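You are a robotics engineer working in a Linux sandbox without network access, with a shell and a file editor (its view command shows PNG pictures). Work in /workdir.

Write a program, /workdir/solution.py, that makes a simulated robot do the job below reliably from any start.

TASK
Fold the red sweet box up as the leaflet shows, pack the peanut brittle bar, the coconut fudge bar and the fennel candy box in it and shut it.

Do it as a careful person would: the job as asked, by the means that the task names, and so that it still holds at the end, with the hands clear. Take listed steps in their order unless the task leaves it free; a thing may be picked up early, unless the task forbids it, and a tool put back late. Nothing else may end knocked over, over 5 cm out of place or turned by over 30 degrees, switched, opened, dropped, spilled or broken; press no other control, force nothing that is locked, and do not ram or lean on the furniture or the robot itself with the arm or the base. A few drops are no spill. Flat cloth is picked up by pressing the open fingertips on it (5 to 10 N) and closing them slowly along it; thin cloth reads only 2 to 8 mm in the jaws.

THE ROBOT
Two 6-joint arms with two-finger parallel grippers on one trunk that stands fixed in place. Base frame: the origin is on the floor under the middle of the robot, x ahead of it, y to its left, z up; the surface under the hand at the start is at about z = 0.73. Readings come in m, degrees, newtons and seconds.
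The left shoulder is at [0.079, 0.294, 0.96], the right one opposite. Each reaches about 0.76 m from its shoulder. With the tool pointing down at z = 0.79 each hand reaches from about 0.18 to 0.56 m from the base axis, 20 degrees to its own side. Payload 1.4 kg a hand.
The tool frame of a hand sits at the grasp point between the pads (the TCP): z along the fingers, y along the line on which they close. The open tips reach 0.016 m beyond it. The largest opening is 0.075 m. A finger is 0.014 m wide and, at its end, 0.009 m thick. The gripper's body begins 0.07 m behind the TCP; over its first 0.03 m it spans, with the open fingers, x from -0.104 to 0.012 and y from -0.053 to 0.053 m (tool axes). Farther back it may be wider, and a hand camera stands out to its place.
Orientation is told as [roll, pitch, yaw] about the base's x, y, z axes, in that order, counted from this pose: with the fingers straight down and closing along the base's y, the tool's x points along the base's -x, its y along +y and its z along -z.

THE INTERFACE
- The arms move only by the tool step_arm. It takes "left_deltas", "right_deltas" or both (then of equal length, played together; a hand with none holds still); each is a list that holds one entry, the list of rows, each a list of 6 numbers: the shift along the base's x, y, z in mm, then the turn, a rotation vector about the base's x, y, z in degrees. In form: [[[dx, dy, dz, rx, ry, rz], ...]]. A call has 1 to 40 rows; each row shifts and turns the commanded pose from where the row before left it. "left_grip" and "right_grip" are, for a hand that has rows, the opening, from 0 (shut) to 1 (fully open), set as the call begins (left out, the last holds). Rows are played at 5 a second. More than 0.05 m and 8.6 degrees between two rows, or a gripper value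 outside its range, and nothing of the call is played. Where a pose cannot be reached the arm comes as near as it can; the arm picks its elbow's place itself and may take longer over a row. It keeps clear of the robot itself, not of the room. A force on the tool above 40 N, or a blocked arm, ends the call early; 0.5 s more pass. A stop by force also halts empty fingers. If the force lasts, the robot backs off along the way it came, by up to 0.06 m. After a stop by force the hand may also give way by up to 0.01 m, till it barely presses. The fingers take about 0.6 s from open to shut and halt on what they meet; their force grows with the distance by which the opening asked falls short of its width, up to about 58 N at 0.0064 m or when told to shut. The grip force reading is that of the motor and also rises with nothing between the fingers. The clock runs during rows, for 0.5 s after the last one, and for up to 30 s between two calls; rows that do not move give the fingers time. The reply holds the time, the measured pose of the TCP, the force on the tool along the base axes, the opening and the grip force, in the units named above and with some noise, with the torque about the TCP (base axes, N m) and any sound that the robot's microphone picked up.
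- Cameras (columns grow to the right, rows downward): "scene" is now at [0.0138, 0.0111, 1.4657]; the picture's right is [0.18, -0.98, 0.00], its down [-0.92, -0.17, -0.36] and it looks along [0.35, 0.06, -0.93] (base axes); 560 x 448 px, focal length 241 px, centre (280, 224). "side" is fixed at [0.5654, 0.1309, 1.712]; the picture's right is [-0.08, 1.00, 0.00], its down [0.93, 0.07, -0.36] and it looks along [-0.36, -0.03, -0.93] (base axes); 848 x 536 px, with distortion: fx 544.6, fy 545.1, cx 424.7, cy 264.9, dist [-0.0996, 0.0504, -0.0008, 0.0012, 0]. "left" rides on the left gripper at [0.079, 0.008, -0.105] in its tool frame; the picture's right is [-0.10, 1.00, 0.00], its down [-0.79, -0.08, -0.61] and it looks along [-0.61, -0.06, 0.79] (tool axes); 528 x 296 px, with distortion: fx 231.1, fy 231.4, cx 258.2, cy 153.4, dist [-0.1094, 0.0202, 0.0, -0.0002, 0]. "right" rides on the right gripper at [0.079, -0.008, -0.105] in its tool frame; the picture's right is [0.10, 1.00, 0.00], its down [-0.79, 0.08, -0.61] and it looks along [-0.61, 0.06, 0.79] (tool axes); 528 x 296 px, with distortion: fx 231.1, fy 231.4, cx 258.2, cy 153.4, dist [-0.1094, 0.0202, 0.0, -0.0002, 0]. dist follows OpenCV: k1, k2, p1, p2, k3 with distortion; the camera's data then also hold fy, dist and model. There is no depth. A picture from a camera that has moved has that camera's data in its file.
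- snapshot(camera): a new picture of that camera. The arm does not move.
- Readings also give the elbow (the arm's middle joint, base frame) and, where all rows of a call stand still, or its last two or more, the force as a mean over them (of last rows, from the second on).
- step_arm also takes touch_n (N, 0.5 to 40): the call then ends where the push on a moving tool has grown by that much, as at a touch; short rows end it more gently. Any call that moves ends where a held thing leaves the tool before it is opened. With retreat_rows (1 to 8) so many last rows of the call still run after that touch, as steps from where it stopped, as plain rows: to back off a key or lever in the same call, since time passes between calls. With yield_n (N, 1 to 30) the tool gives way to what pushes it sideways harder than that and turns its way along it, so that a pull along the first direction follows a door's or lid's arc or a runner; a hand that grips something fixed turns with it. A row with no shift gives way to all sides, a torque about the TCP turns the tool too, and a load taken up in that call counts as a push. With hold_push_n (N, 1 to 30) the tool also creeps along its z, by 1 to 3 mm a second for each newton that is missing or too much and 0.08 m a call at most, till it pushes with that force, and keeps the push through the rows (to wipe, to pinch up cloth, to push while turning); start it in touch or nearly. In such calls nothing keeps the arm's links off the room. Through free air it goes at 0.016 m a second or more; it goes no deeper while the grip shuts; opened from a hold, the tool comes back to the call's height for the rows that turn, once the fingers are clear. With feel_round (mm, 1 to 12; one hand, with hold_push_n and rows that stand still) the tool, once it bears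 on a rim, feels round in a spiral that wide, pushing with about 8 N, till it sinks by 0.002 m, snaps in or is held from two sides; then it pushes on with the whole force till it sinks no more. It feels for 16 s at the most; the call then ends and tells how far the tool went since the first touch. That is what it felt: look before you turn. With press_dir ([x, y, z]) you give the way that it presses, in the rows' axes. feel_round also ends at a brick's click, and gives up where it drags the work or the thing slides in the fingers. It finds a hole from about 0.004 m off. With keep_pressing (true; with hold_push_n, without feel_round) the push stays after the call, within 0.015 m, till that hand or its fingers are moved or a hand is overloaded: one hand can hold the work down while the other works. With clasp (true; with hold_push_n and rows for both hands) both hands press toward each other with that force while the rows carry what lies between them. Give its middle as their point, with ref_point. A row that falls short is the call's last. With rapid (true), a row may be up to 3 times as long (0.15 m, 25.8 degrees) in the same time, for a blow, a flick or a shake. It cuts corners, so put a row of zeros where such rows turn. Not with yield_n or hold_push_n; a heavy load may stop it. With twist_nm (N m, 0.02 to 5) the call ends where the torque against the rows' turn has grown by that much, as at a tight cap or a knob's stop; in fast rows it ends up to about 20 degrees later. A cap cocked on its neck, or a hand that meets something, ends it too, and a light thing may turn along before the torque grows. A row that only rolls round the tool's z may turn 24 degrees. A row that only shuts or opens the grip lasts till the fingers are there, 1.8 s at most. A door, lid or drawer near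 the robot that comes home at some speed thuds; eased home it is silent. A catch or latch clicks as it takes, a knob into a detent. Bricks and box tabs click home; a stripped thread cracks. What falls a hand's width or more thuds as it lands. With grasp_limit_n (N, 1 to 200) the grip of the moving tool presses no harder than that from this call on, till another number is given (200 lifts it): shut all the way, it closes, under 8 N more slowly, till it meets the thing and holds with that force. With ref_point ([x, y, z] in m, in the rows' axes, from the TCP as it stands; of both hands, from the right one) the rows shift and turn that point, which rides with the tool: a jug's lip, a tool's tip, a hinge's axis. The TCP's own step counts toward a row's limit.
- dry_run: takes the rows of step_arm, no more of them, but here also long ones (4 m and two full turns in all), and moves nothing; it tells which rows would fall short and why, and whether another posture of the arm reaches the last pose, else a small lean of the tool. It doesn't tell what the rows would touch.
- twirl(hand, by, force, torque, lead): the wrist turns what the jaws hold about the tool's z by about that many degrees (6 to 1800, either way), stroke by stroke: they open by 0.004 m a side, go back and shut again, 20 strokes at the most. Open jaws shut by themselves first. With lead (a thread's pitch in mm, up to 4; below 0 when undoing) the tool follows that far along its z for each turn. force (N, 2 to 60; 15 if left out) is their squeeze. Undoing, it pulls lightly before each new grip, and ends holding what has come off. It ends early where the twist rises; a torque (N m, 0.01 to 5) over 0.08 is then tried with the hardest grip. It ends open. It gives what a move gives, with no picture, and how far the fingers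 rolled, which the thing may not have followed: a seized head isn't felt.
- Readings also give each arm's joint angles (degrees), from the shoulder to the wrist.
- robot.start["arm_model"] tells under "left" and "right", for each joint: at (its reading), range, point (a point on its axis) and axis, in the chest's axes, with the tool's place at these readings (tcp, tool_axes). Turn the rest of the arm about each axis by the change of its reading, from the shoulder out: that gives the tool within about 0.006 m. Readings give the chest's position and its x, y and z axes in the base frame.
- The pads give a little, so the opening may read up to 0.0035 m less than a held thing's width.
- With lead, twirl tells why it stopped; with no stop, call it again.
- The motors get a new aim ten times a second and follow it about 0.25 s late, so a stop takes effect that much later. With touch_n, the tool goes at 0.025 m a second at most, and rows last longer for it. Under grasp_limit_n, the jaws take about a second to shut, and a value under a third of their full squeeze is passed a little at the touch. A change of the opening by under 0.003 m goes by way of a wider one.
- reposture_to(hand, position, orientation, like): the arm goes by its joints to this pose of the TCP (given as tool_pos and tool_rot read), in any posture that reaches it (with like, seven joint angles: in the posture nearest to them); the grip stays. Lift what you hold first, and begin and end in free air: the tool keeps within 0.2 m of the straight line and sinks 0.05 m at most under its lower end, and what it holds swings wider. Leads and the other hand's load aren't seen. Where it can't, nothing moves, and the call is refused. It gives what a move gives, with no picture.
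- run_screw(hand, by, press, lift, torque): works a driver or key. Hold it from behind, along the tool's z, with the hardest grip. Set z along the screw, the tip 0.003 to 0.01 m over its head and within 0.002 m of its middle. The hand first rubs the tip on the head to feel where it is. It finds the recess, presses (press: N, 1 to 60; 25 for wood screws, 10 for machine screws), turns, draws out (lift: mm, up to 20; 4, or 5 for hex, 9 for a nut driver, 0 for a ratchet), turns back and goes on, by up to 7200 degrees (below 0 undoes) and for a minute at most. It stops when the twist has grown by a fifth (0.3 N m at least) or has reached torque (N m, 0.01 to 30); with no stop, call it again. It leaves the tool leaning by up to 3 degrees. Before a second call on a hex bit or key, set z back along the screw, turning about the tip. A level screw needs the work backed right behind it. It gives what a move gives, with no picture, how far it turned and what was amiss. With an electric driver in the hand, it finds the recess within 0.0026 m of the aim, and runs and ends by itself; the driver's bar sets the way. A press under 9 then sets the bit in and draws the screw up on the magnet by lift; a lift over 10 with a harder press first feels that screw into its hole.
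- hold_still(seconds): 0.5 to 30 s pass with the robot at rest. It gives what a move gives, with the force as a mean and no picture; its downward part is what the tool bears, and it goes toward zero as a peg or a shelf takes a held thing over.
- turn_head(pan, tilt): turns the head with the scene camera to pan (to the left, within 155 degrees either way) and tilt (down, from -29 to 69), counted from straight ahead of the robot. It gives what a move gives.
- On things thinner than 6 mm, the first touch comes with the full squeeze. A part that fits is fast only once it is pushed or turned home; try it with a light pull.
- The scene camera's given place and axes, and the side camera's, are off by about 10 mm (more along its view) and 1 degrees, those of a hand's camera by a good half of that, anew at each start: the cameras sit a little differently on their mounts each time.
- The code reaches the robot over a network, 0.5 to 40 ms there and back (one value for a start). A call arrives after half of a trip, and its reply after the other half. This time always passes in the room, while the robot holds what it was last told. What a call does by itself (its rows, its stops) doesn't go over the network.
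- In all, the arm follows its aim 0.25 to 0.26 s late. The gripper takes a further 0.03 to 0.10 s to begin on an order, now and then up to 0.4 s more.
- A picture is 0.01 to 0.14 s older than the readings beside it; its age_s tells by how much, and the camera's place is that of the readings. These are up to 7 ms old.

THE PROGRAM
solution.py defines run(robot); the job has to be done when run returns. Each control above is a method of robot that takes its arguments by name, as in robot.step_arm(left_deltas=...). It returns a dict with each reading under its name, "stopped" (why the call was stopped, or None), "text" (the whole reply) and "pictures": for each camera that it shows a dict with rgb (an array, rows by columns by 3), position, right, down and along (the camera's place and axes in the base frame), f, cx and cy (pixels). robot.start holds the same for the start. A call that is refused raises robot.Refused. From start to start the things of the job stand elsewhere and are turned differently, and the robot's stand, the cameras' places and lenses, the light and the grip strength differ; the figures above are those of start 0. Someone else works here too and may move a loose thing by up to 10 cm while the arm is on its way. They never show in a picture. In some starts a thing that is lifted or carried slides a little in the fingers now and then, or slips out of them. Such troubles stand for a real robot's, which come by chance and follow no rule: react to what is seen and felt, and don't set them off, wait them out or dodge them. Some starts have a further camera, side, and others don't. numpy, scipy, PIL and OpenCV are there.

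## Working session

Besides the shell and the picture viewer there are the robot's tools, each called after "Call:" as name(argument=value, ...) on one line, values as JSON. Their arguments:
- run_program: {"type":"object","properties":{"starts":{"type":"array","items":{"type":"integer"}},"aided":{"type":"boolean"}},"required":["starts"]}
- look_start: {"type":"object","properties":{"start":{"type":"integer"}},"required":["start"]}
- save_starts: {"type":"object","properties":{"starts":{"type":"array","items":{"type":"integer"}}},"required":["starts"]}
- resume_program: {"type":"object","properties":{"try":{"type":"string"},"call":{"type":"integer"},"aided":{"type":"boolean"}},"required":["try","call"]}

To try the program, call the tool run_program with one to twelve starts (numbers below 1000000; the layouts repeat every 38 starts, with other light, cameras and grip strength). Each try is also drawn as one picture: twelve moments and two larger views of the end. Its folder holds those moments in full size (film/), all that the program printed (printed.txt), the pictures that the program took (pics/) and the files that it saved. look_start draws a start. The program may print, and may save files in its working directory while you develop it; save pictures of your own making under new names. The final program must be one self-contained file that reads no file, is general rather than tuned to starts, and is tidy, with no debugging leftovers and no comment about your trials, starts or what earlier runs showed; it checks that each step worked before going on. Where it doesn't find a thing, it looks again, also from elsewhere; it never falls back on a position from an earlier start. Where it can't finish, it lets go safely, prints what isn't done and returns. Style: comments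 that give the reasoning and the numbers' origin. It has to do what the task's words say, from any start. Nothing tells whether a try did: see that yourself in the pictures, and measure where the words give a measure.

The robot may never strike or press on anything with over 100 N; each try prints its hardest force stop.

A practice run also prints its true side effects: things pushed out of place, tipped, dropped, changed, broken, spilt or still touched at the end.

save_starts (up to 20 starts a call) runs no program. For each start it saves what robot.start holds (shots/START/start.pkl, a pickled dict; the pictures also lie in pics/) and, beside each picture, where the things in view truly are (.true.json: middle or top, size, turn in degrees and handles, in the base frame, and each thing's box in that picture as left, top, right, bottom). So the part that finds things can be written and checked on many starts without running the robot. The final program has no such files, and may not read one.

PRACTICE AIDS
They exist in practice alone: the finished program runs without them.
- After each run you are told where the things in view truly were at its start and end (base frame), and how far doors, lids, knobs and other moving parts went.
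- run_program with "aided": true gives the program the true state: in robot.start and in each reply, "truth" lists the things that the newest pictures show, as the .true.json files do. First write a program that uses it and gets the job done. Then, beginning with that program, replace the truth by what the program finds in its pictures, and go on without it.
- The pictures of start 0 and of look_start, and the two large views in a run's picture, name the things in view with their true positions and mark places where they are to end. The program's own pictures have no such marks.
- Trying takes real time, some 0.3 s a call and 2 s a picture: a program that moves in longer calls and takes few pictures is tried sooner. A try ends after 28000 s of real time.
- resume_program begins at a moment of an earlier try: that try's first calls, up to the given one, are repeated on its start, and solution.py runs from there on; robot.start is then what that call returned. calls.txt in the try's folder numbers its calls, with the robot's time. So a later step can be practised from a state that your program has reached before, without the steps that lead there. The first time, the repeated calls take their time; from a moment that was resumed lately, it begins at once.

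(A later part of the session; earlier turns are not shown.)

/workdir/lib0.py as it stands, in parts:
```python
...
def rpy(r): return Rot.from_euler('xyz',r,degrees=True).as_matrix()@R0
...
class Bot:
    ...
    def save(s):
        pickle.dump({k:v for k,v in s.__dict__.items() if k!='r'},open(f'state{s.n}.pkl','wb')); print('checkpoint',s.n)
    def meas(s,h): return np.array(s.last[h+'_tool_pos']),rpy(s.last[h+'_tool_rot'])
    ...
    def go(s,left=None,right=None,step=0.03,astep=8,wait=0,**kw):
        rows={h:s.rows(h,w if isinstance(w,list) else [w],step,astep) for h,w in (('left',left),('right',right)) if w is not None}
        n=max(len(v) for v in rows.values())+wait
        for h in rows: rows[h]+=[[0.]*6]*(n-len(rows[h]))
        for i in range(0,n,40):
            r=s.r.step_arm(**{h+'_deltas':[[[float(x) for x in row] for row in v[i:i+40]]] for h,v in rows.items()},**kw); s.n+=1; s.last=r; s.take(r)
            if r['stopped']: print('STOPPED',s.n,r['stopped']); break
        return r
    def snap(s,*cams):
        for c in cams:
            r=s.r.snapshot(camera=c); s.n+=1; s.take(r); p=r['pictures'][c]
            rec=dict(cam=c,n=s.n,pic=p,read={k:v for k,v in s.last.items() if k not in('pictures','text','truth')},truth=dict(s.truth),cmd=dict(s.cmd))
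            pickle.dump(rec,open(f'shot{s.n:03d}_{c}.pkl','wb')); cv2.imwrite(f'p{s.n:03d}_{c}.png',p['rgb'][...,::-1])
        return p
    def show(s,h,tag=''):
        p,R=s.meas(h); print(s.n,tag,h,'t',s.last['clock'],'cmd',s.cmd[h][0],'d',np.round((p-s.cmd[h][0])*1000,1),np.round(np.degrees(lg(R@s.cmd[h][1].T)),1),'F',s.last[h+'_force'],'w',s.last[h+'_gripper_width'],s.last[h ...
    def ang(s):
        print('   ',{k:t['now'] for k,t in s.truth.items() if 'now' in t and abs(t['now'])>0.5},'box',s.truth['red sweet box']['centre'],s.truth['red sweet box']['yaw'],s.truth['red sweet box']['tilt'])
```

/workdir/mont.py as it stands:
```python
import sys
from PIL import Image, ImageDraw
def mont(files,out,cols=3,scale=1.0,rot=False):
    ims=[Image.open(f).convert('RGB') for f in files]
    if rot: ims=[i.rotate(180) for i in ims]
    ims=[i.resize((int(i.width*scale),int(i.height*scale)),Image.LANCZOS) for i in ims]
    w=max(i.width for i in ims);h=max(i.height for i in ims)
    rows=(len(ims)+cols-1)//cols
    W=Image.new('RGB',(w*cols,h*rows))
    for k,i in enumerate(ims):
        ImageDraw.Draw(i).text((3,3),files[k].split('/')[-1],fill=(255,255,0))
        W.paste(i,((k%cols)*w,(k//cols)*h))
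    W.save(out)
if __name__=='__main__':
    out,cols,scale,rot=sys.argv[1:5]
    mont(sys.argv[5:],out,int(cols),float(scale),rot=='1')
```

View /workdir/v/a.png

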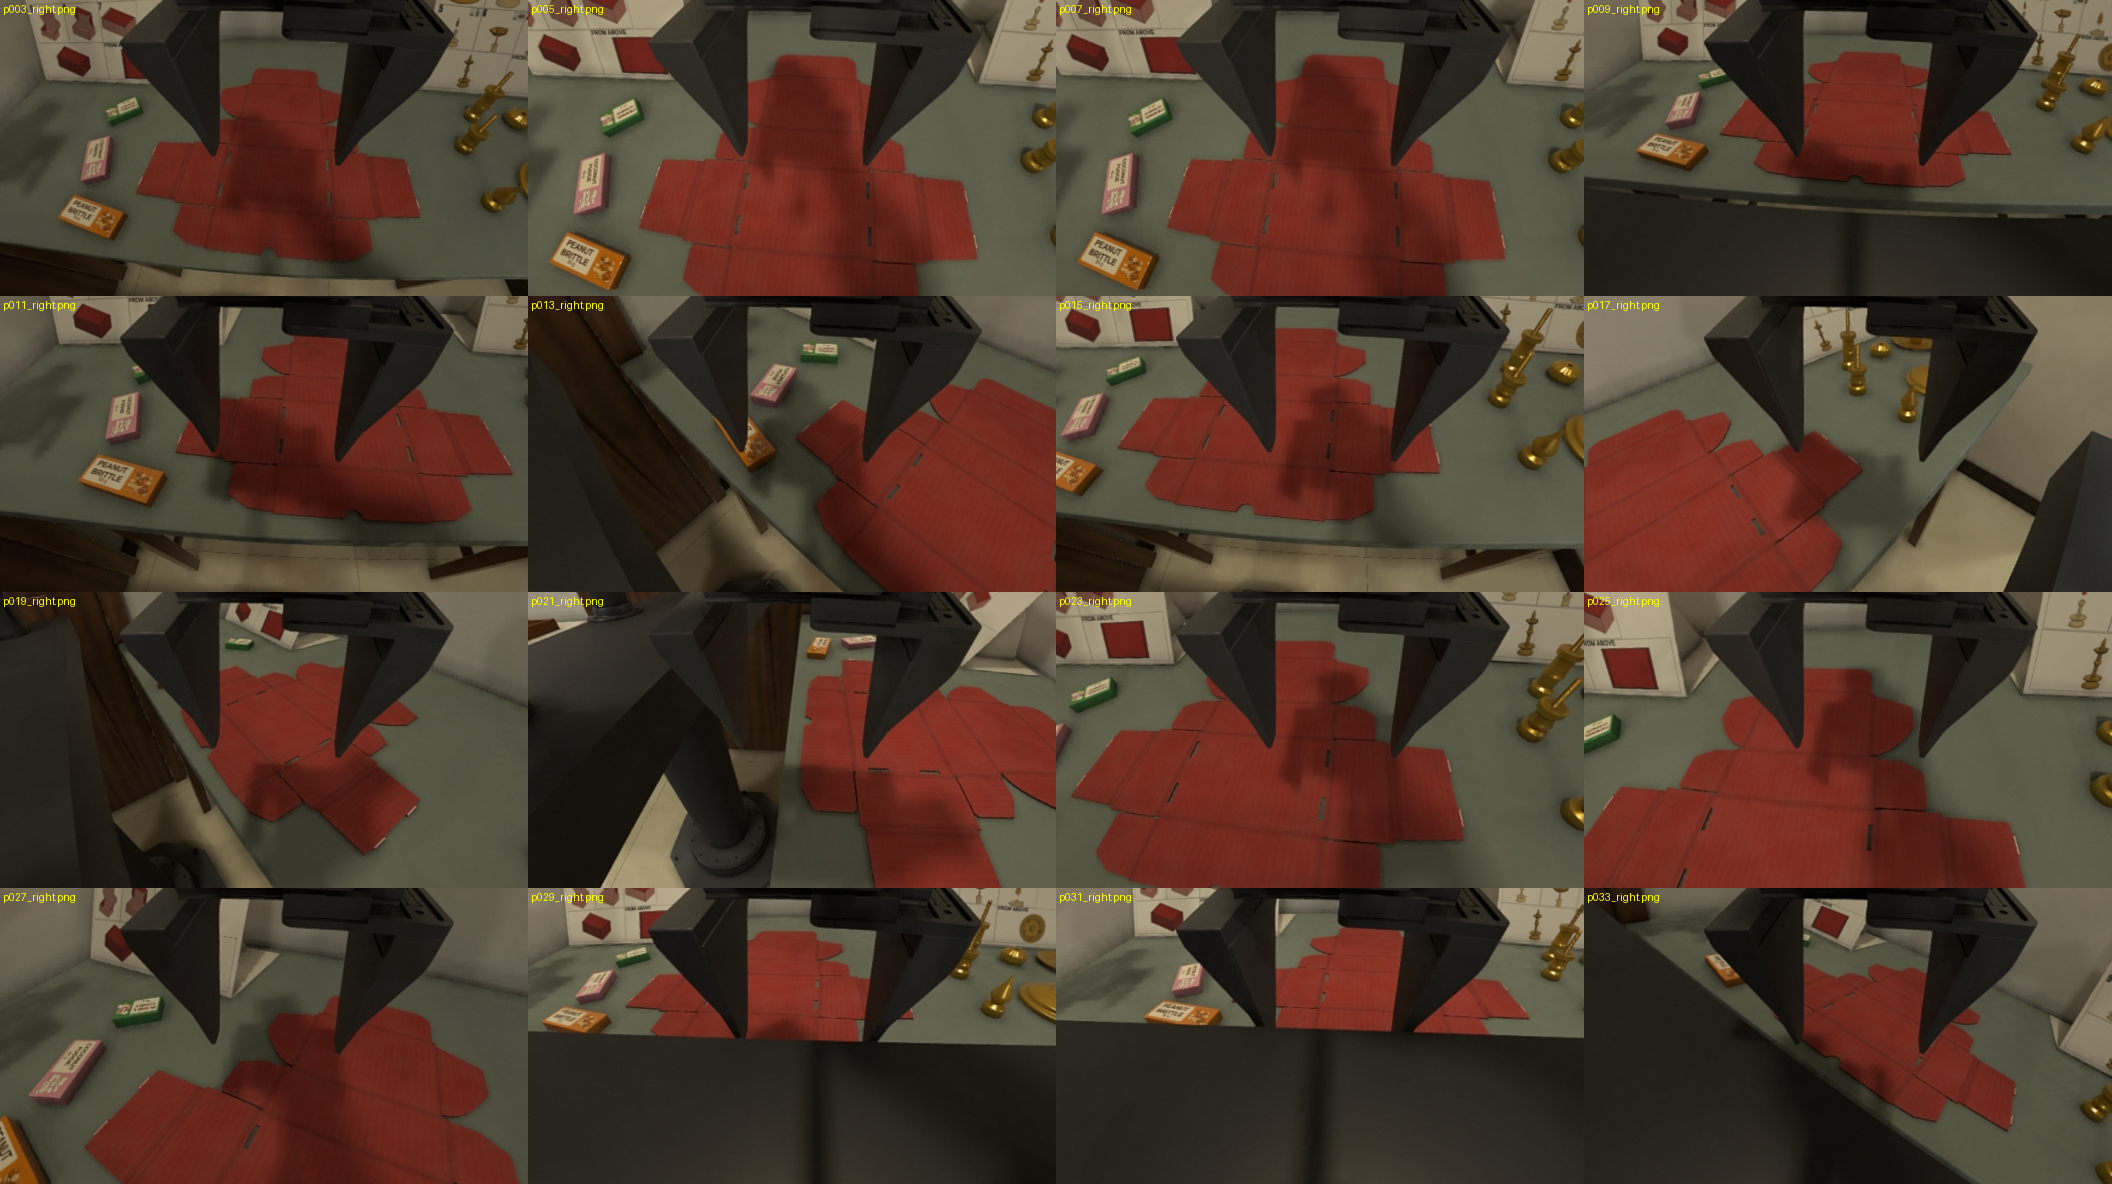

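View /workdir/v/b.png

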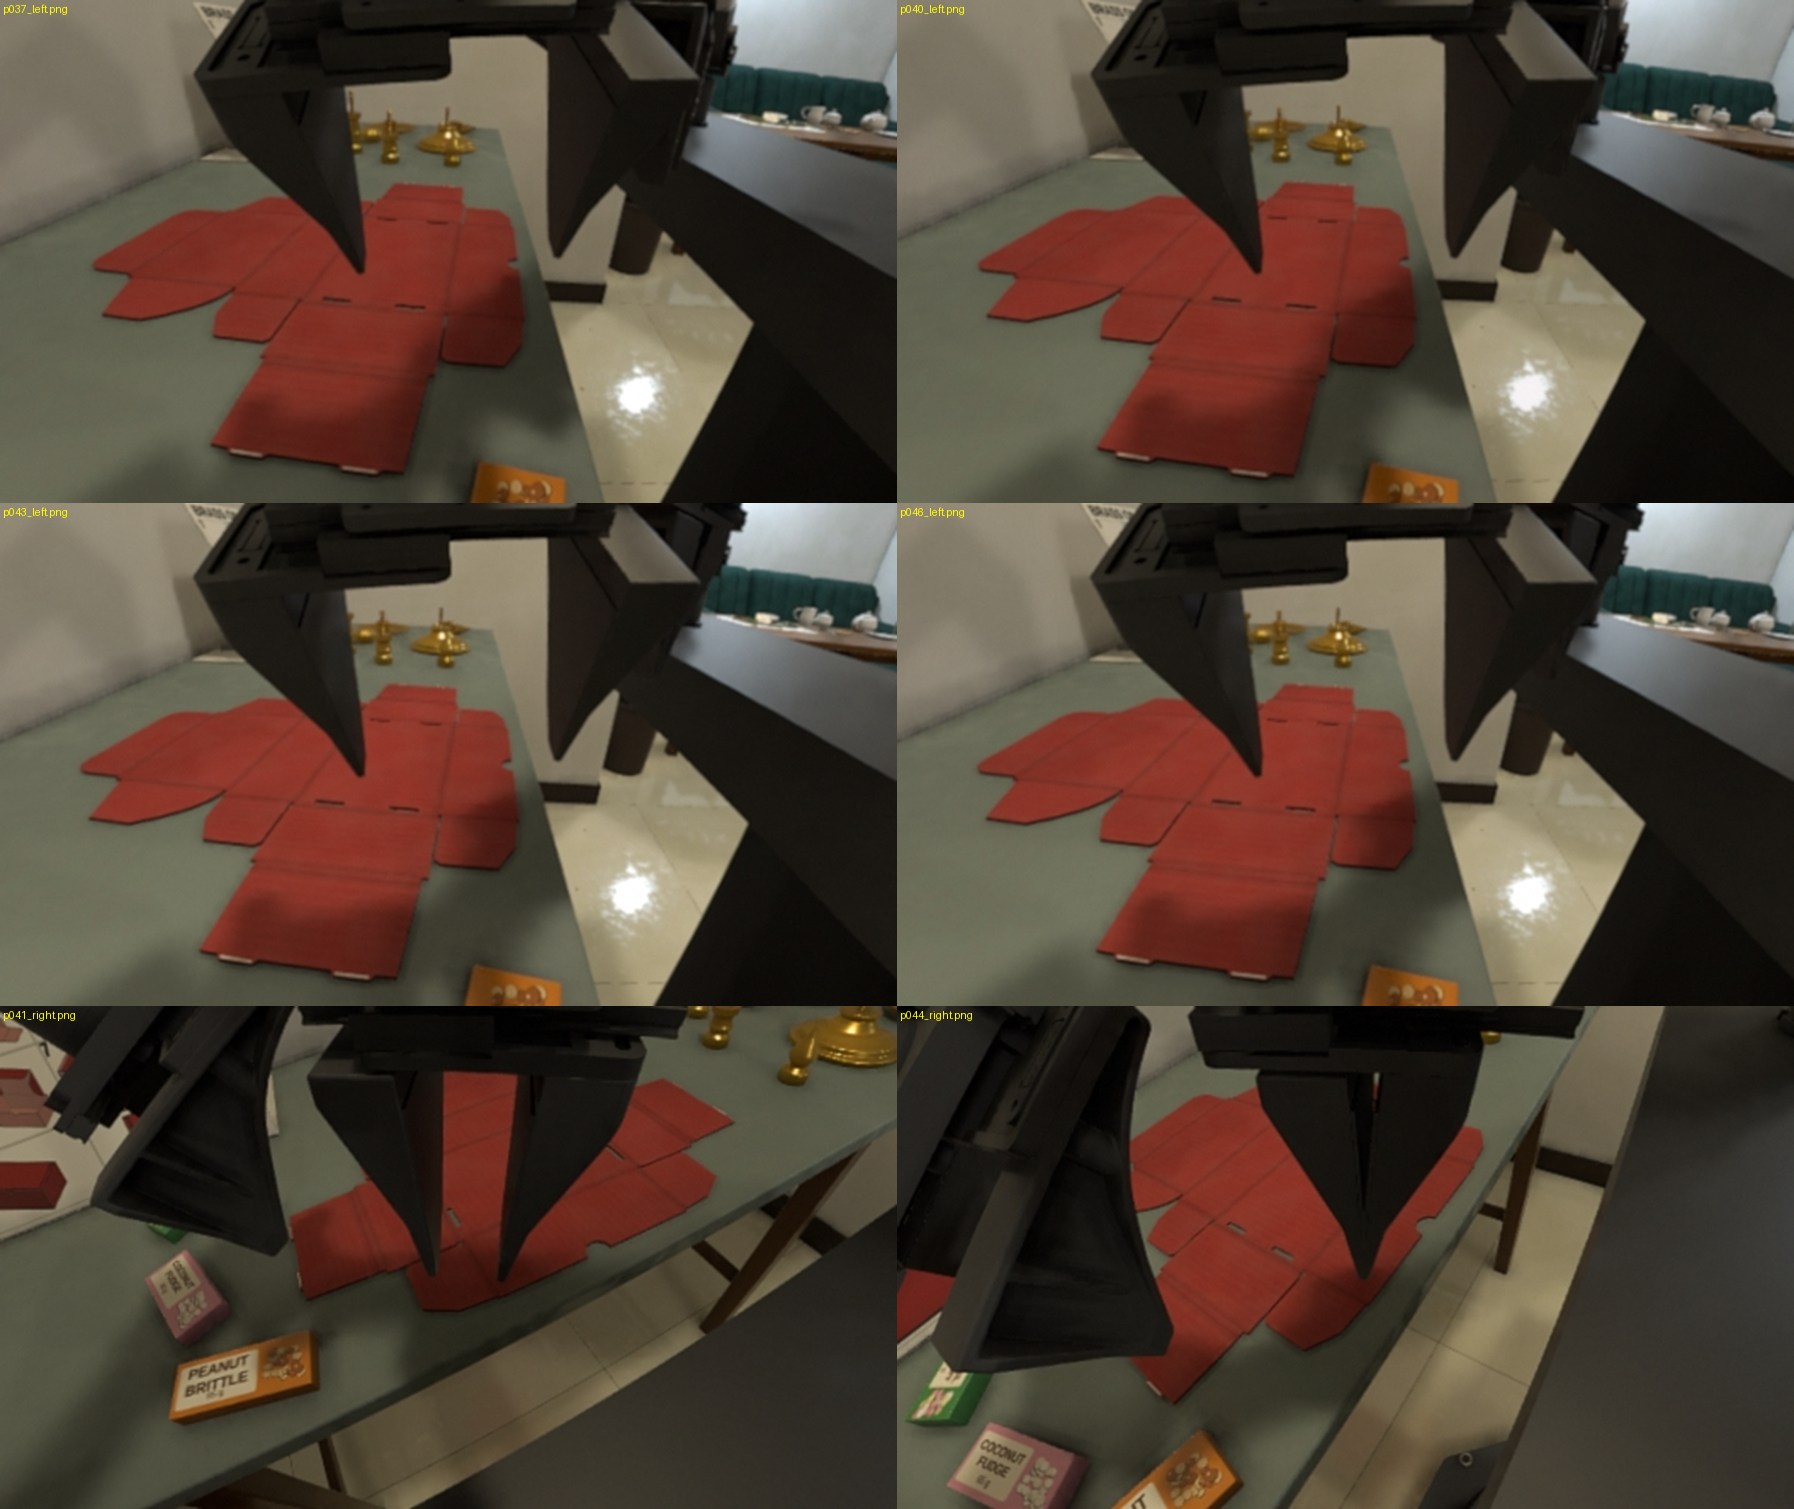

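```bash
cd /workdir; python3 -c "
import pickle
for n in (5,7,33): print(pickle.load(open(f'runs/004_start6/shot{n:03d}_right.pkl','rb'))['read'])
"
```

```text
{'stopped': None, 'clock': 3.9, 'left_tool_pos': [0.3009, 0.3005, 0.9674], 'left_tool_rot': [0.3, 0.4, 0.0], 'left_force': [2.1, -0.8, 0.2], 'left_torque': [0.05, 0.01, 0.05], 'left_gripper_width': 0.0753, 'left_finger_force': 0.0, 'left_joint angles': [0.0, 3.2, 0.0, 104.2, 72.9, 90.3, 0.0], 'left_elbow': [0.0948, 0.298, 1.2217], 'right_tool_pos': [0.3975, -0.1253, 0.9325], 'right_tool_rot': [-0.2, 9.2, 0.1], 'right_force': [-6.9, -2.6, -2.2], 'right_torque': [-0.05, -0.05, -0.02], 'right_gripper_width': 0.0747, 'right_finger_force': 0.0, 'right_joint angles': [23.3, 43.8, 0.0, 57.2, 87.5, 86.6, 22.9], 'right_elbow': [0.246, -0.2191, 1.1506], "right joints allow a turn about the tool's z of": [90.0, 0.0], 'chest position': [0.0, 0.0002, 0.96], 'chest axes': [[1.0, 0.0, 0.0], [0.0, 1.0, 0.0], [0.0, 0.0, 1.0]]}
{'stopped': None, 'clock': 4.7, 'left_tool_pos': [0.3009, 0.3005, 0.9674], 'left_tool_rot': [0.2, 0.4, 0.0], 'left_force': [1.7, -0.2, 1.2], 'left_torque': [0.02, 0.0, 0.03], 'left_gripper_width': 0.0753, 'left_finger_force': 0.0, 'left_joint angles': [0.0, 3.2, 0.0, 104.2, 72.9, 90.2, 0.0], 'left_elbow': [0.0948, 0.298, 1.2217], 'right_tool_pos': [0.3975, -0.1254, 0.9326], 'right_tool_rot': [-0.2, 9.2, 0.1], 'right_force': [-6.0, -2.2, -2.3], 'right_torque': [0.01, -0.03, 0.0], 'right_gripper_width': 0.0747, 'right_finger_force': 0.1, 'right_joint angles': [23.3, 43.8, 0.0, 57.2, 87.6, 86.6, 22.9], 'right_elbow': [0.246, -0.2191, 1.1506], 'right hand out of reach, approached as far as the arm can': 'row 1 (row 1: joint 4 at its end (1 is at the shoulder); short by 0.024 m and 3.0 degrees)', "right joints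 allow a turn about the tool's z of": [90.0, -140.0], 'chest position': [0.0, 0.0002, 0.96], 'chest axes': [[1.0, 0.0, 0.0], [0.0, 1.0, 0.0], [0.0, 0.0, 1.0]]}
{'stopped': None, 'clock': 31.4, 'left_tool_pos': [0.3008, 0.3009, 0.9674], 'left_tool_rot': [0.2, 0.4, 0.0], 'left_force': [1.1, -0.1, 0.9], 'left_torque': [0.03, 0.01, 0.03], 'left_gripper_width': 0.0753, 'left_finger_force': 0.1, 'left_joint angles': [0.0, 3.1, 0.0, 104.3, 72.9, 90.2, 0.0], 'left_elbow': [0.0939, 0.3025, 1.2252], 'right_tool_pos': [0.1997, -0.1759, 0.8762], 'right_tool_rot': [-12.7, -13.8, 33.4], 'right_force': [-0.6, 2.9, 0.4], 'right_torque': [0.07, 0.02, -0.05], 'right_gripper_width': 0.0747, 'right_finger_force': 0.0, 'right_joint angles': [51.8, -14.1, 0.0, 140.9, 44.2, 106.4, 18.7], 'right_elbow': [0.0345, -0.3313, 1.2171], 'right hand out of reach, approached as far as the arm can': "row 5 (row 5: the arm would meet the robot's body; short by 0.01 m and 2.0 degrees)", "right joints allow a turn about the tool's z of": [80.0, 0.0], 'chest position': [0.0, 0.0002, 0.96], 'chest axes': [[1.0, 0.0, 0.0], [0.0, 1.0, 0.0], [0.0, 0.0, 1.0]]}
```

```bash
cd /workdir; cat > vis0.py <<'E'
import numpy as np, cv2, pickle
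from scipy.optimize import least_squares
from scipy.ndimage import map_coordinates
from lib0 import *
class Cam:
    def __init__(s,p):
        s.rgb=p['rgb']; s.h,s.w=s.rgb.shape[:2]
        s.f=np.array([p['f'],p.get('fy',p['f'])]); s.c=np.array([p['cx'],p['cy']])
        s.d=np.array(p.get('dist',[0]*5),float)
        R=np.array([p['right'],p['down'],p['along']]).T; U,_,V=np.linalg.svd(R); s.R=U@V; s.p=np.array(p['position'],float)
    def proj(s,X,R=None,p=None):
        R=s.R if R is None else R; p=s.p if p is None else p
        Y=(X-p)@R; z=np.maximum(Y[...,2],1e-3); x=Y[...,0]/z;y=Y[...,1]/z; r=np.minimum(x*x+y*y,4)
        k1,k2,p1,p2,k3=s.d; g=1+r*(k1+r*(k2+r*k3))
        return np.stack([x*g+2*p1*x*y+p2*(r+2*x*x),y*g+p1*(r+2*y*y)+2*p2*x*y],-1)*s.f+s.c-OFF
OFF=0.5
def boxT(t):
    a=np.radians(t['yaw']); return np.array([[np.cos(a),-np.sin(a),0],[np.sin(a),np.cos(a),0],[0,0,1]]),np.array([*t['centre'][:2],0.73])
def rect(cam,R,p,sc=2.5,z=0.003,x0=-240,x1=240,y0=-135,y1=305):
    xs=np.arange(x0,x1,1/sc)/1000; ys=np.arange(y1,y0,-1/sc)/1000
    X=np.stack([*np.meshgrid(xs,ys),np.full((len(ys),len(xs)),z)],-1)
    uv=cam.proj(X,R,p).astype(np.float32)
    return cv2.remap(cam.rgb,uv[...,0],uv[...,1],cv2.INTER_CUBIC)
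E
cat > t1.py <<'E'
from vis0 import *
s=pickle.load(open('runs/004_start6/shot005_right.pkl','rb')); c=Cam(s['pic']); Rb,pb=boxT(s['truth']['red sweet box'])
im=rect(c,Rb.T@c.R,Rb.T@(c.p-pb))
d=pickle.load(open('shots/1/start.pkl','rb')); import json
c=Cam(d['pictures']['scene']); Rb,pb=boxT(json.load(open('shots/1/pics/000_scene.true.json'))['things'][0])
im2=rect(c,Rb.T@c.R,Rb.T@(c.p-pb))
cv2.imwrite('v/a.png',np.clip(np.hstack([im,im2])[...,::-1]*1.5,0,255))
E
python3 t1.py
```

```text
[ WARN:0@3.324] global loadsave.cpp:1063 imwrite_ Unsupported depth image for selected encoder is fallbacked to CV_8U.
```

View /workdir/v/a.png

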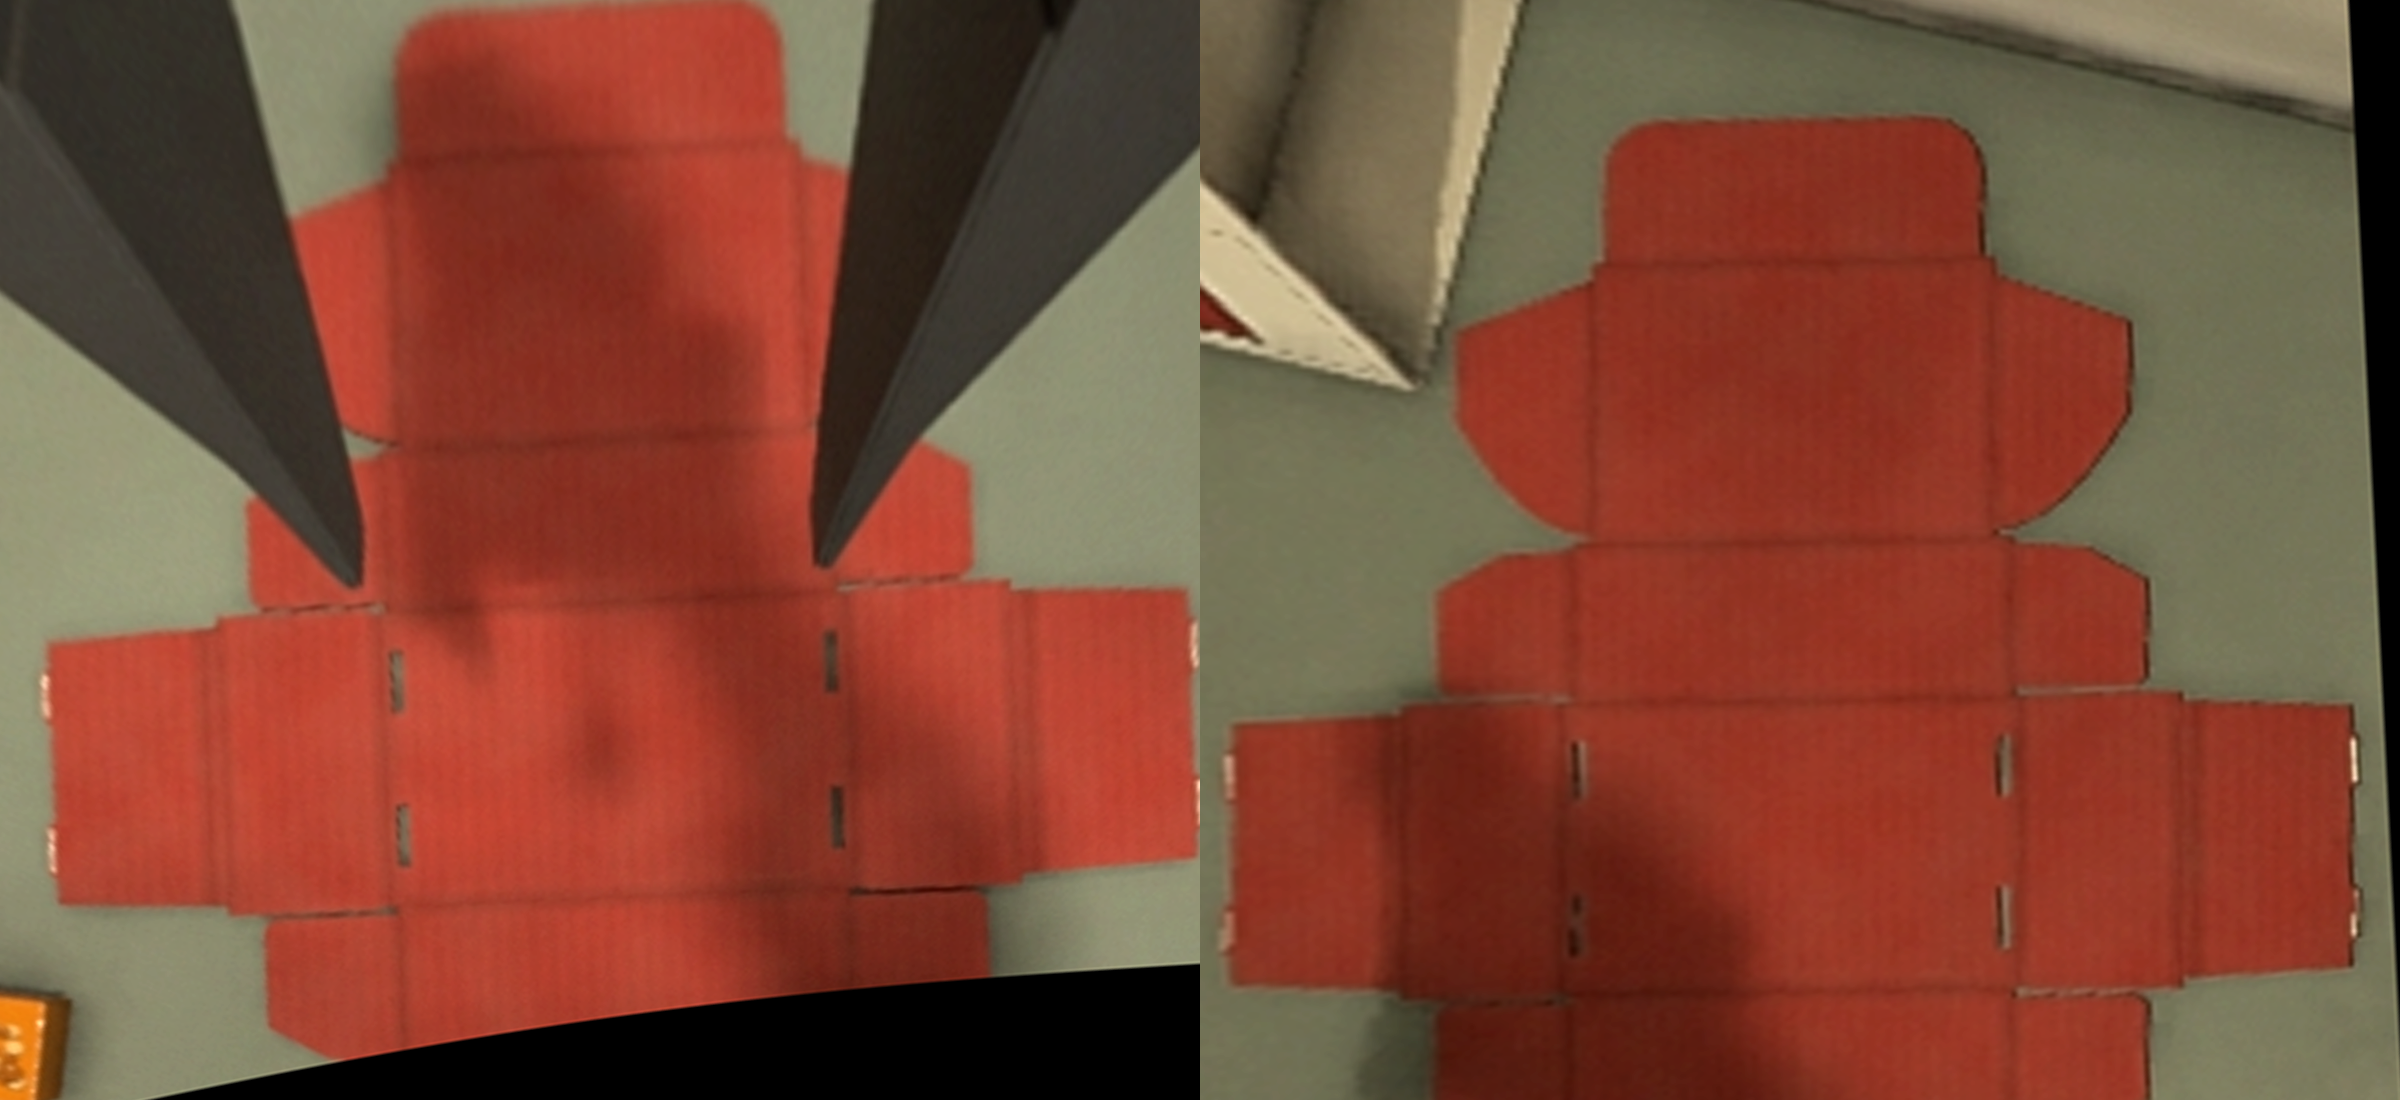

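```bash
cd /workdir; python3 - <<'E'
s=open('lib0.py').read()
s=s.replace("""            if r['stopped']: print('STOPPED',s.n,r['stopped']); break
""","""            odd={k:v for k,v in r.items() if not any(k.endswith(e) for e in ('stopped','text','clock','_pos','_rot','_force','mean force','_torque','_width','angles','_elbow','z of','chest position','chest axes','tilt','truth','pictures'))}
            if odd: print('NOTE',s.n,odd)
            if r['stopped']: print('STOPPED',s.n,r['stopped'])
            if r['stopped'] or any('reach' in k for k in odd):
                for h in rows: s.cmd[h]=s.meas(h)
                break
""")
s+='''
def at(P,R,pt): return (np.array(P)-R@np.array(pt),R)
'''
open('lib0.py','w').write(s)
E
cat > solution.py <<'E'
import sys; sys.path.insert(0,'/workdir')
from lib0 import *
def run(robot):
    b=Bot(robot); t=time.time()
    RL=rpy([0,0,-40]); RR=rpy([45,0,0]); tip=(0,-0.015,0.016)
    b.go(left=[((0.40,-0.05,0.85),RL),((0.40,-0.05,0.76),RL)],right=[at((0.395,-0.375,0.85),RR,tip),at((0.395,-0.375,0.745),RR,tip)],right_grip=0.4); b.show('left'); b.show('right')
    for i in range(7):
        b.go(left=((0.40,-0.05,0.756-0.004*i),RL),right=at((0.395,-0.375,0.742-0.003*i),RR,tip)); b.show('left'); b.show('right')
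    b.go(right=at((0.395,-0.375,0.728),RR,tip)); b.snap('right','side','left'); b.save()
    for i in range(1,9):
        b.go(right=at((0.395,-0.375+0.004*i,0.728),RR,tip)); b.show('right'); b.ang()
    b.snap('right','side'); b.ang()
    for i in range(1,6):
        b.go(right=at((0.395,-0.343+0.002*i,0.728+0.005*i),RR,tip)); b.show('right'); b.ang()
    b.snap('right','side'); b.ang(); b.save()
    print(time.time()-t)
E
```

```text
(no output)
```

Call:
run_program(starts=[6], aided=true)

```text
start 6: the program ran to its end; ended at 19 s after 29 calls; force stops 0; side effects: bl short is still touched; sweet box is still touched; picture: runs/005_start6/film.png
truly, at the start (base frame, m): red sweet box middle [0.402, -0.125, 0.731], turned -92.0 degrees; peanut brittle bar middle [0.309, 0.16, 0.738], turned -101.0 degrees; red sweet box inside top [0.406, -0.125, 0.733], turned -92.0 degrees; coconut fudge bar middle [0.414, 0.204, 0.738], turned -159.0 degrees; fennel candy box middle [0.538, 0.208, 0.739], turned 126.0 degrees; red sweet box front wall middle [0.311, -0.121, 0.731], turned to 0.0 degrees (shut 90.0, open 0.0); red sweet box left inner wall middle [0.41, 0.072, 0.731], turned to 0.0 degrees (shut 90.0, open 0.0); red sweet box right front ear middle [0.308, -0.237, 0.731], turned to -0.0 degrees (shut 90.0, open 0.0); red sweet box left wall top middle [0.408, 0.037, 0.731], turned to 0.0 degrees (shut 90.0, open 0.0); red sweet box left front ear middle [0.316, -0.005, 0.731], turned to -0.0 degrees (shut 90.0, open 0.0); red sweet box left outer wall middle [0.407, 0.001, 0.731], turned to -0.0 degrees (shut 90.0, open 0.0); red sweet box right outer wall middle [0.398, -0.251, 0.731], turned to -0.0 degrees (shut 90.0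, open 0.0); red sweet box right wall top middle [0.396, -0.286, 0.731], turned to 0.0 degrees (shut 90.0, open 0.0); red sweet box back wall middle [0.494, -0.128, 0.731], turned to -0.0 degrees (shut 90.0, open 0.0); red sweet box right inner wall middle [0.395, -0.322, 0.731], turned to 0.0 degrees (shut 90.0, open 0.0); red sweet box right back ear middle [0.488, -0.244, 0.731], turned to 0.0 degrees (shut 90.0, open 0.0)
truly, at the end (base frame, m): red sweet box middle [0.413, -0.137, 0.731], turned -92.0 degrees; peanut brittle bar middle [0.309, 0.16, 0.738], turned -101.0 degrees; red sweet box inside top [0.417, -0.137, 0.733], turned -92.0 degrees; coconut fudge bar middle [0.414, 0.204, 0.738], turned -159.0 degrees; fennel candy box middle [0.538, 0.208, 0.739], turned 126.0 degrees; red sweet box left outer wall middle [0.418, -0.011, 0.731], turned to 0.0 degrees (shut 90.0, open 0.0); red sweet box right inner wall middle [0.405, -0.334, 0.732], turned to -0.0 degrees (shut 90.0, open 0.0); red sweet box left wall top middle [0.419, 0.024, 0.732], turned to -0.0 degrees (shut 90.0, open 0.0); red sweet box right wall top middle [0.406, -0.299, 0.732], turned to 0.0 degrees (shut 90.0, open 0.0); red sweet box left front ear middle [0.327, -0.018, 0.732], turned to 0.0 degrees (shut 90.0, open 0.0); red sweet box left inner wall middle [0.42, 0.06, 0.732], turned to -0.0 degrees (shut 90.0, open 0.0); red sweet box right outer wall middle [0.408, -0.263, 0.732], turned to -0.0 degrees (shut 90.0, open 0.0); red sweet box left back ear middle [0.507, -0.025, 0.732], turned to 0.0 degrees (shut 90.0, open 0.0); red sweet box right front ear middle [0.318, -0.25, 0.732], turned to -0.0 degrees (shut 90.0, open 0.0); red sweet box right back ear middle [0.498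, -0.257, 0.732], turned to 0.0 degrees (shut 90.0, open 0.0); red sweet box front wall middle [0.322, -0.134, 0.732], turned to 0.1 degrees (shut 90.0, open 0.0)
truly, parts that move: red sweet box front wall turns from 90 (shut) to 0 (open) degrees: 0 at the start, 0 to 0.1 on the way, 0.1 at the end; red sweet box left inner wall turns from 90 (shut) to 0 (open) degrees: 0 at the start, 0 to 0 on the way, -0 at the end; red sweet box right front ear turns from 90 (shut) to 0 (open) degrees: -0 at the start, -0 to -0 on the way, -0 at the end; red sweet box left wall top turns from 90 (shut) to 0 (open) degrees: 0 at the start, 0 to 0 on the way, -0 at the end; red sweet box left front ear turns from 90 (shut) to 0 (open) degrees: -0 at the start, -0 to 0.1 on the way, 0 at the end; red sweet box left outer wall turns from 90 (shut) to 0 (open) degrees: -0 at the start, -0 to -0 on the way, 0 at the end; red sweet box right outer wall turns from 90 (shut) to 0 (open) degrees: -0 at the start, -0 to -0 on the way, -0 at the end; red sweet box right wall top turns from 90 (shut) to 0 (open) degrees: 0 at the start, 0 to 0 on the way, 0 at the end
t t 7.7 cmd [ 0.395  -0.3757  0.7489] d [ 0.3 -0.1 12.2] [0.7 0.7 0.2] F [-4.2, 4.4, 5.1] w 0.03 0.0
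8  left t 8.4 cmd [ 0.4   -0.05   0.732] d [ 1.5 -3.5 16.4] [-0.7 -0.2 -0.5] F [-1.5, 2.8, 6.7] w 0.0752 0.0
8  right t 8.4 cmd [ 0.395  -0.3757  0.7459] d [ 0.4  0.1 15. ] [0.7 0.7 0.2] F [-4.6, 4.0, 4.8] w 0.03 0.0
checkpoint 12
13  right t 10.1 cmd [ 0.395  -0.3717  0.7499] d [ 0.9 -2.4 11.3] [0.9 0.6 0.2] F [-0.4, -0.4, 2.9] w 0.03 0.0
    {} box [0.413, -0.137, 0.731] -92.0 0
14  right t 10.9 cmd [ 0.395  -0.3677  0.7499] d [ 1.2 -2.6  9.8] [ 1.4  0.5 -0.1] F [1.7, -1.5, 2.9] w 0.03 0.1
    {} box [0.413, -0.137, 0.731] -92.0 0
15  right t 11.6 cmd [ 0.395  -0.3637  0.7499] d [ 0.7 -2.7  5.8] [ 1.2  0.6 -0.1] F [1.6, -2.8, 3.3] w 0.0299 0.0
    {} box [0.413, -0.137, 0.731] -92.0 0
16  right t 12.3 cmd [ 0.395  -0.3597  0.7499] d [ 0.9 -6.2  5.7] [ 1.   0.7 -0.6] F [1.9, -6.1, 2.1] w 0.0299 0.1
    {} box [0.413, -0.137, 0.731] -92.0 0
17  right t 13.1 cmd [ 0.395  -0.3557  0.7499] d [ 0.9 -9.5  5.5] [ 0.7  0.6 -1. ] F [2.9, -5.6, 2.5] w 0.0299 0.1
    {} box [0.413, -0.137, 0.731] -92.0 0
18  right t 13.8 cmd [ 0.395  -0.3517  0.7499] d [  1.5 -12.7   5.5] [ 0.5  0.5 -1.2] F [2.0, -7.3, 3.5] w 0.03 0.1
    {} box [0.413, -0.137, 0.731] -92.0 0
19  right t 14.6 cmd [ 0.395  -0.3477  0.7499] d [  1.9 -14.4   5.4] [ 0.1  0.2 -1.3] F [2.2, -5.6, 2.0] w 0.03 0.1
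    {} box [0.413, -0.137, 0.731] -92.0 0
20  right t 15.3 cmd [ 0.395  -0.3437  0.7499] d [  3.4 -15.3   5.6] [-0.4 -0.1 -1.1] F [1.7, -7.5, 3.4] w 0.03 0.1
    {} box [0.413, -0.137, 0.731] -92.0 0
    {} box [0.413, -0.137, 0.731] -92.0 0
23  right t 16.2 cmd [ 0.395  -0.3417  0.7549] d [  3.3 -17.    0.8] [-0.6 -0.3 -1.1] F [1.3, -7.6, 2.1] w 0.0305 0.7
    {} box [0.413, -0.137, 0.731] -92.0 0
24  right t 16.9 cmd [ 0.395  -0.3397  0.7599] d [  3.1 -18.   -4.1] [-1.3 -0.7 -0.5] F [2.0, -7.4, -0.1] w 0.0306 1.3
    {} box [0.413, -0.137, 0.731] -92.0 0
25  right t 17.6 cmd [ 0.395  -0.3377  0.7649] d [  3.  -19.6  -8.7] [-1.9 -1.1 -0.1] F [2.8, -7.0, -0.6] w 0.0306 2.3
    {} box [0.413, -0.137, 0.731] -92.0 0
26  right t 18.4 cmd [ 0.395  -0.3357  0.7699] d [ 4.1 -8.6 -5.8] [-0.6 -1.   0.4] F [2.3, -2.1, -0.8] w 0.0303 0.1
    {} box [0.413, -0.137, 0.731] -92.0 0
27  right t 19.1 cmd [ 0.395  -0.3337  0.7749] d [ 2.  -5.8 -6.5] [ 0.2 -0.1  0. ] F [3.5, -2.1, -2.5] w 0.0303 0.1
    {} box [0.413, -0.137, 0.731] -92.0 0
    {} box [0.413, -0.137, 0.731] -92.0 0
checkpoint 29
42.884235858917236
```

```bash
cd /workdir; head -18 runs/005_start6/printed.txt; python3 mont.py v/a.png 2 1.6 1 runs/005_start6/p*_{right,left}.png; python3 mont.py v/b.png 2 1 0 runs/005_start6/p*_side.png; python3 -c "
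from PIL import Image
a=Image.open('v/a.png');b=Image.open('v/b.png').crop((0,0,1696,536))
W=Image.new('RGB',(1696,a.height+b.height));W.paste(a,(0,0));W.paste(b,(0,a.height));W.save('v/a.png')"
```

```text
NOTE 1 {'left hand out of reach, approached as far as the arm can': 'row 9 (row 9: joint 4 at its end (1 is at the shoulder); short by 0.014 m and 2.0 degrees)'}
1  left t 2.4 cmd [ 0.4249 -0.0685  0.8584] d [0. 0. 0.] [0. 0. 0.] F [-5.1, 5.1, -2.1] w 0.0753 0.0
1  right t 2.4 cmd [ 0.3846 -0.3496  0.8861] d [0. 0. 0.] [0. 0. 0.] F [-5.0, 2.4, -0.9] w 0.03 0.0
2  left t 3.9 cmd [ 0.4   -0.05   0.756] d [ 4.4 -4.6  9.1] [-1.5 -1.1 -1.2] F [-9.4, 9.8, -0.1] w 0.0752 0.1
2  right t 3.9 cmd [ 0.395  -0.3757  0.7639] d [ 0.4 -0.3  3. ] [ 0.1  0.5 -0. ] F [-6.3, 4.4, 2.6] w 0.03 0.1
3  left t 4.7 cmd [ 0.4   -0.05   0.752] d [-0.9  0.4 -0.8] [-0.1  0.3 -1.2] F [-10.7, 11.3, 4.6] w 0.0753 0.1
3  right t 4.7 cmd [ 0.395  -0.3757  0.7609] d [ 1.3 -0.7  3. ] [0.3 0.6 0.2] F [-3.7, 3.2, 1.4] w 0.03 0.1
4  left t 5.4 cmd [ 0.4   -0.05   0.748] d [-0.5 -0.3  1.9] [-0.   0.3 -0.8] F [4.1, -2.4, 2.6] w 0.0752 0.1
4  right t 5.4 cmd [ 0.395  -0.3757  0.7579] d [ 0.6 -0.4  4.6] [0.4 0.8 0.2] F [-2.0, 1.7, 1.5] w 0.03 0.0
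5  left t 6.1 cmd [ 0.4   -0.05   0.744] d [ 3.6 -5.1  8. ] [-1.2 -0.7 -1. ] F [-9.5, 9.6, 4.1] w 0.0753 0.1
5  right t 6.1 cmd [ 0.395  -0.3757  0.7549] d [ 0.3 -0.2  6.3] [0.5 0.7 0.3] F [-5.3, 4.0, 3.6] w 0.03 0.1
6  left t 6.9 cmd [ 0.4  -0.05  0.74] d [ 3.  -4.7  9.3] [-1.  -0.4 -0.8] F [4.7, -3.6, 5.3] w 0.0752 0.0
6  right t 6.9 cmd [ 0.395  -0.3757  0.7519] d [ 0.2 -0.2  9.3] [0.6 0.7 0.3] F [-3.1, 3.4, 3.7] w 0.03 0.1
7  left t 7.7 cmd [ 0.4   -0.05   0.736] d [ 1.6 -3.3 12.7] [-0.7 -0.2 -0.6] F [-1.9, 3.1, 4.8] w 0.0753 0.0
7  right t 7.7 cmd [ 0.395  -0.3757  0.7489] d [ 0.3 -0.1 12.2] [0.7 0.7 0.2] F [-4.2, 4.4, 5.1] w 0.03 0.0
8  left t 8.4 cmd [ 0.4   -0.05   0.732] d [ 1.5 -3.5 16.4] [-0.7 -0.2 -0.5] F [-1.5, 2.8, 6.7] w 0.0752 0.0
8  right t 8.4 cmd [ 0.395  -0.3757  0.7459] d [ 0.4  0.1 15. ] [0.7 0.7 0.2] F [-4.6, 4.0, 4.8] w 0.03 0.0
checkpoint 12
```

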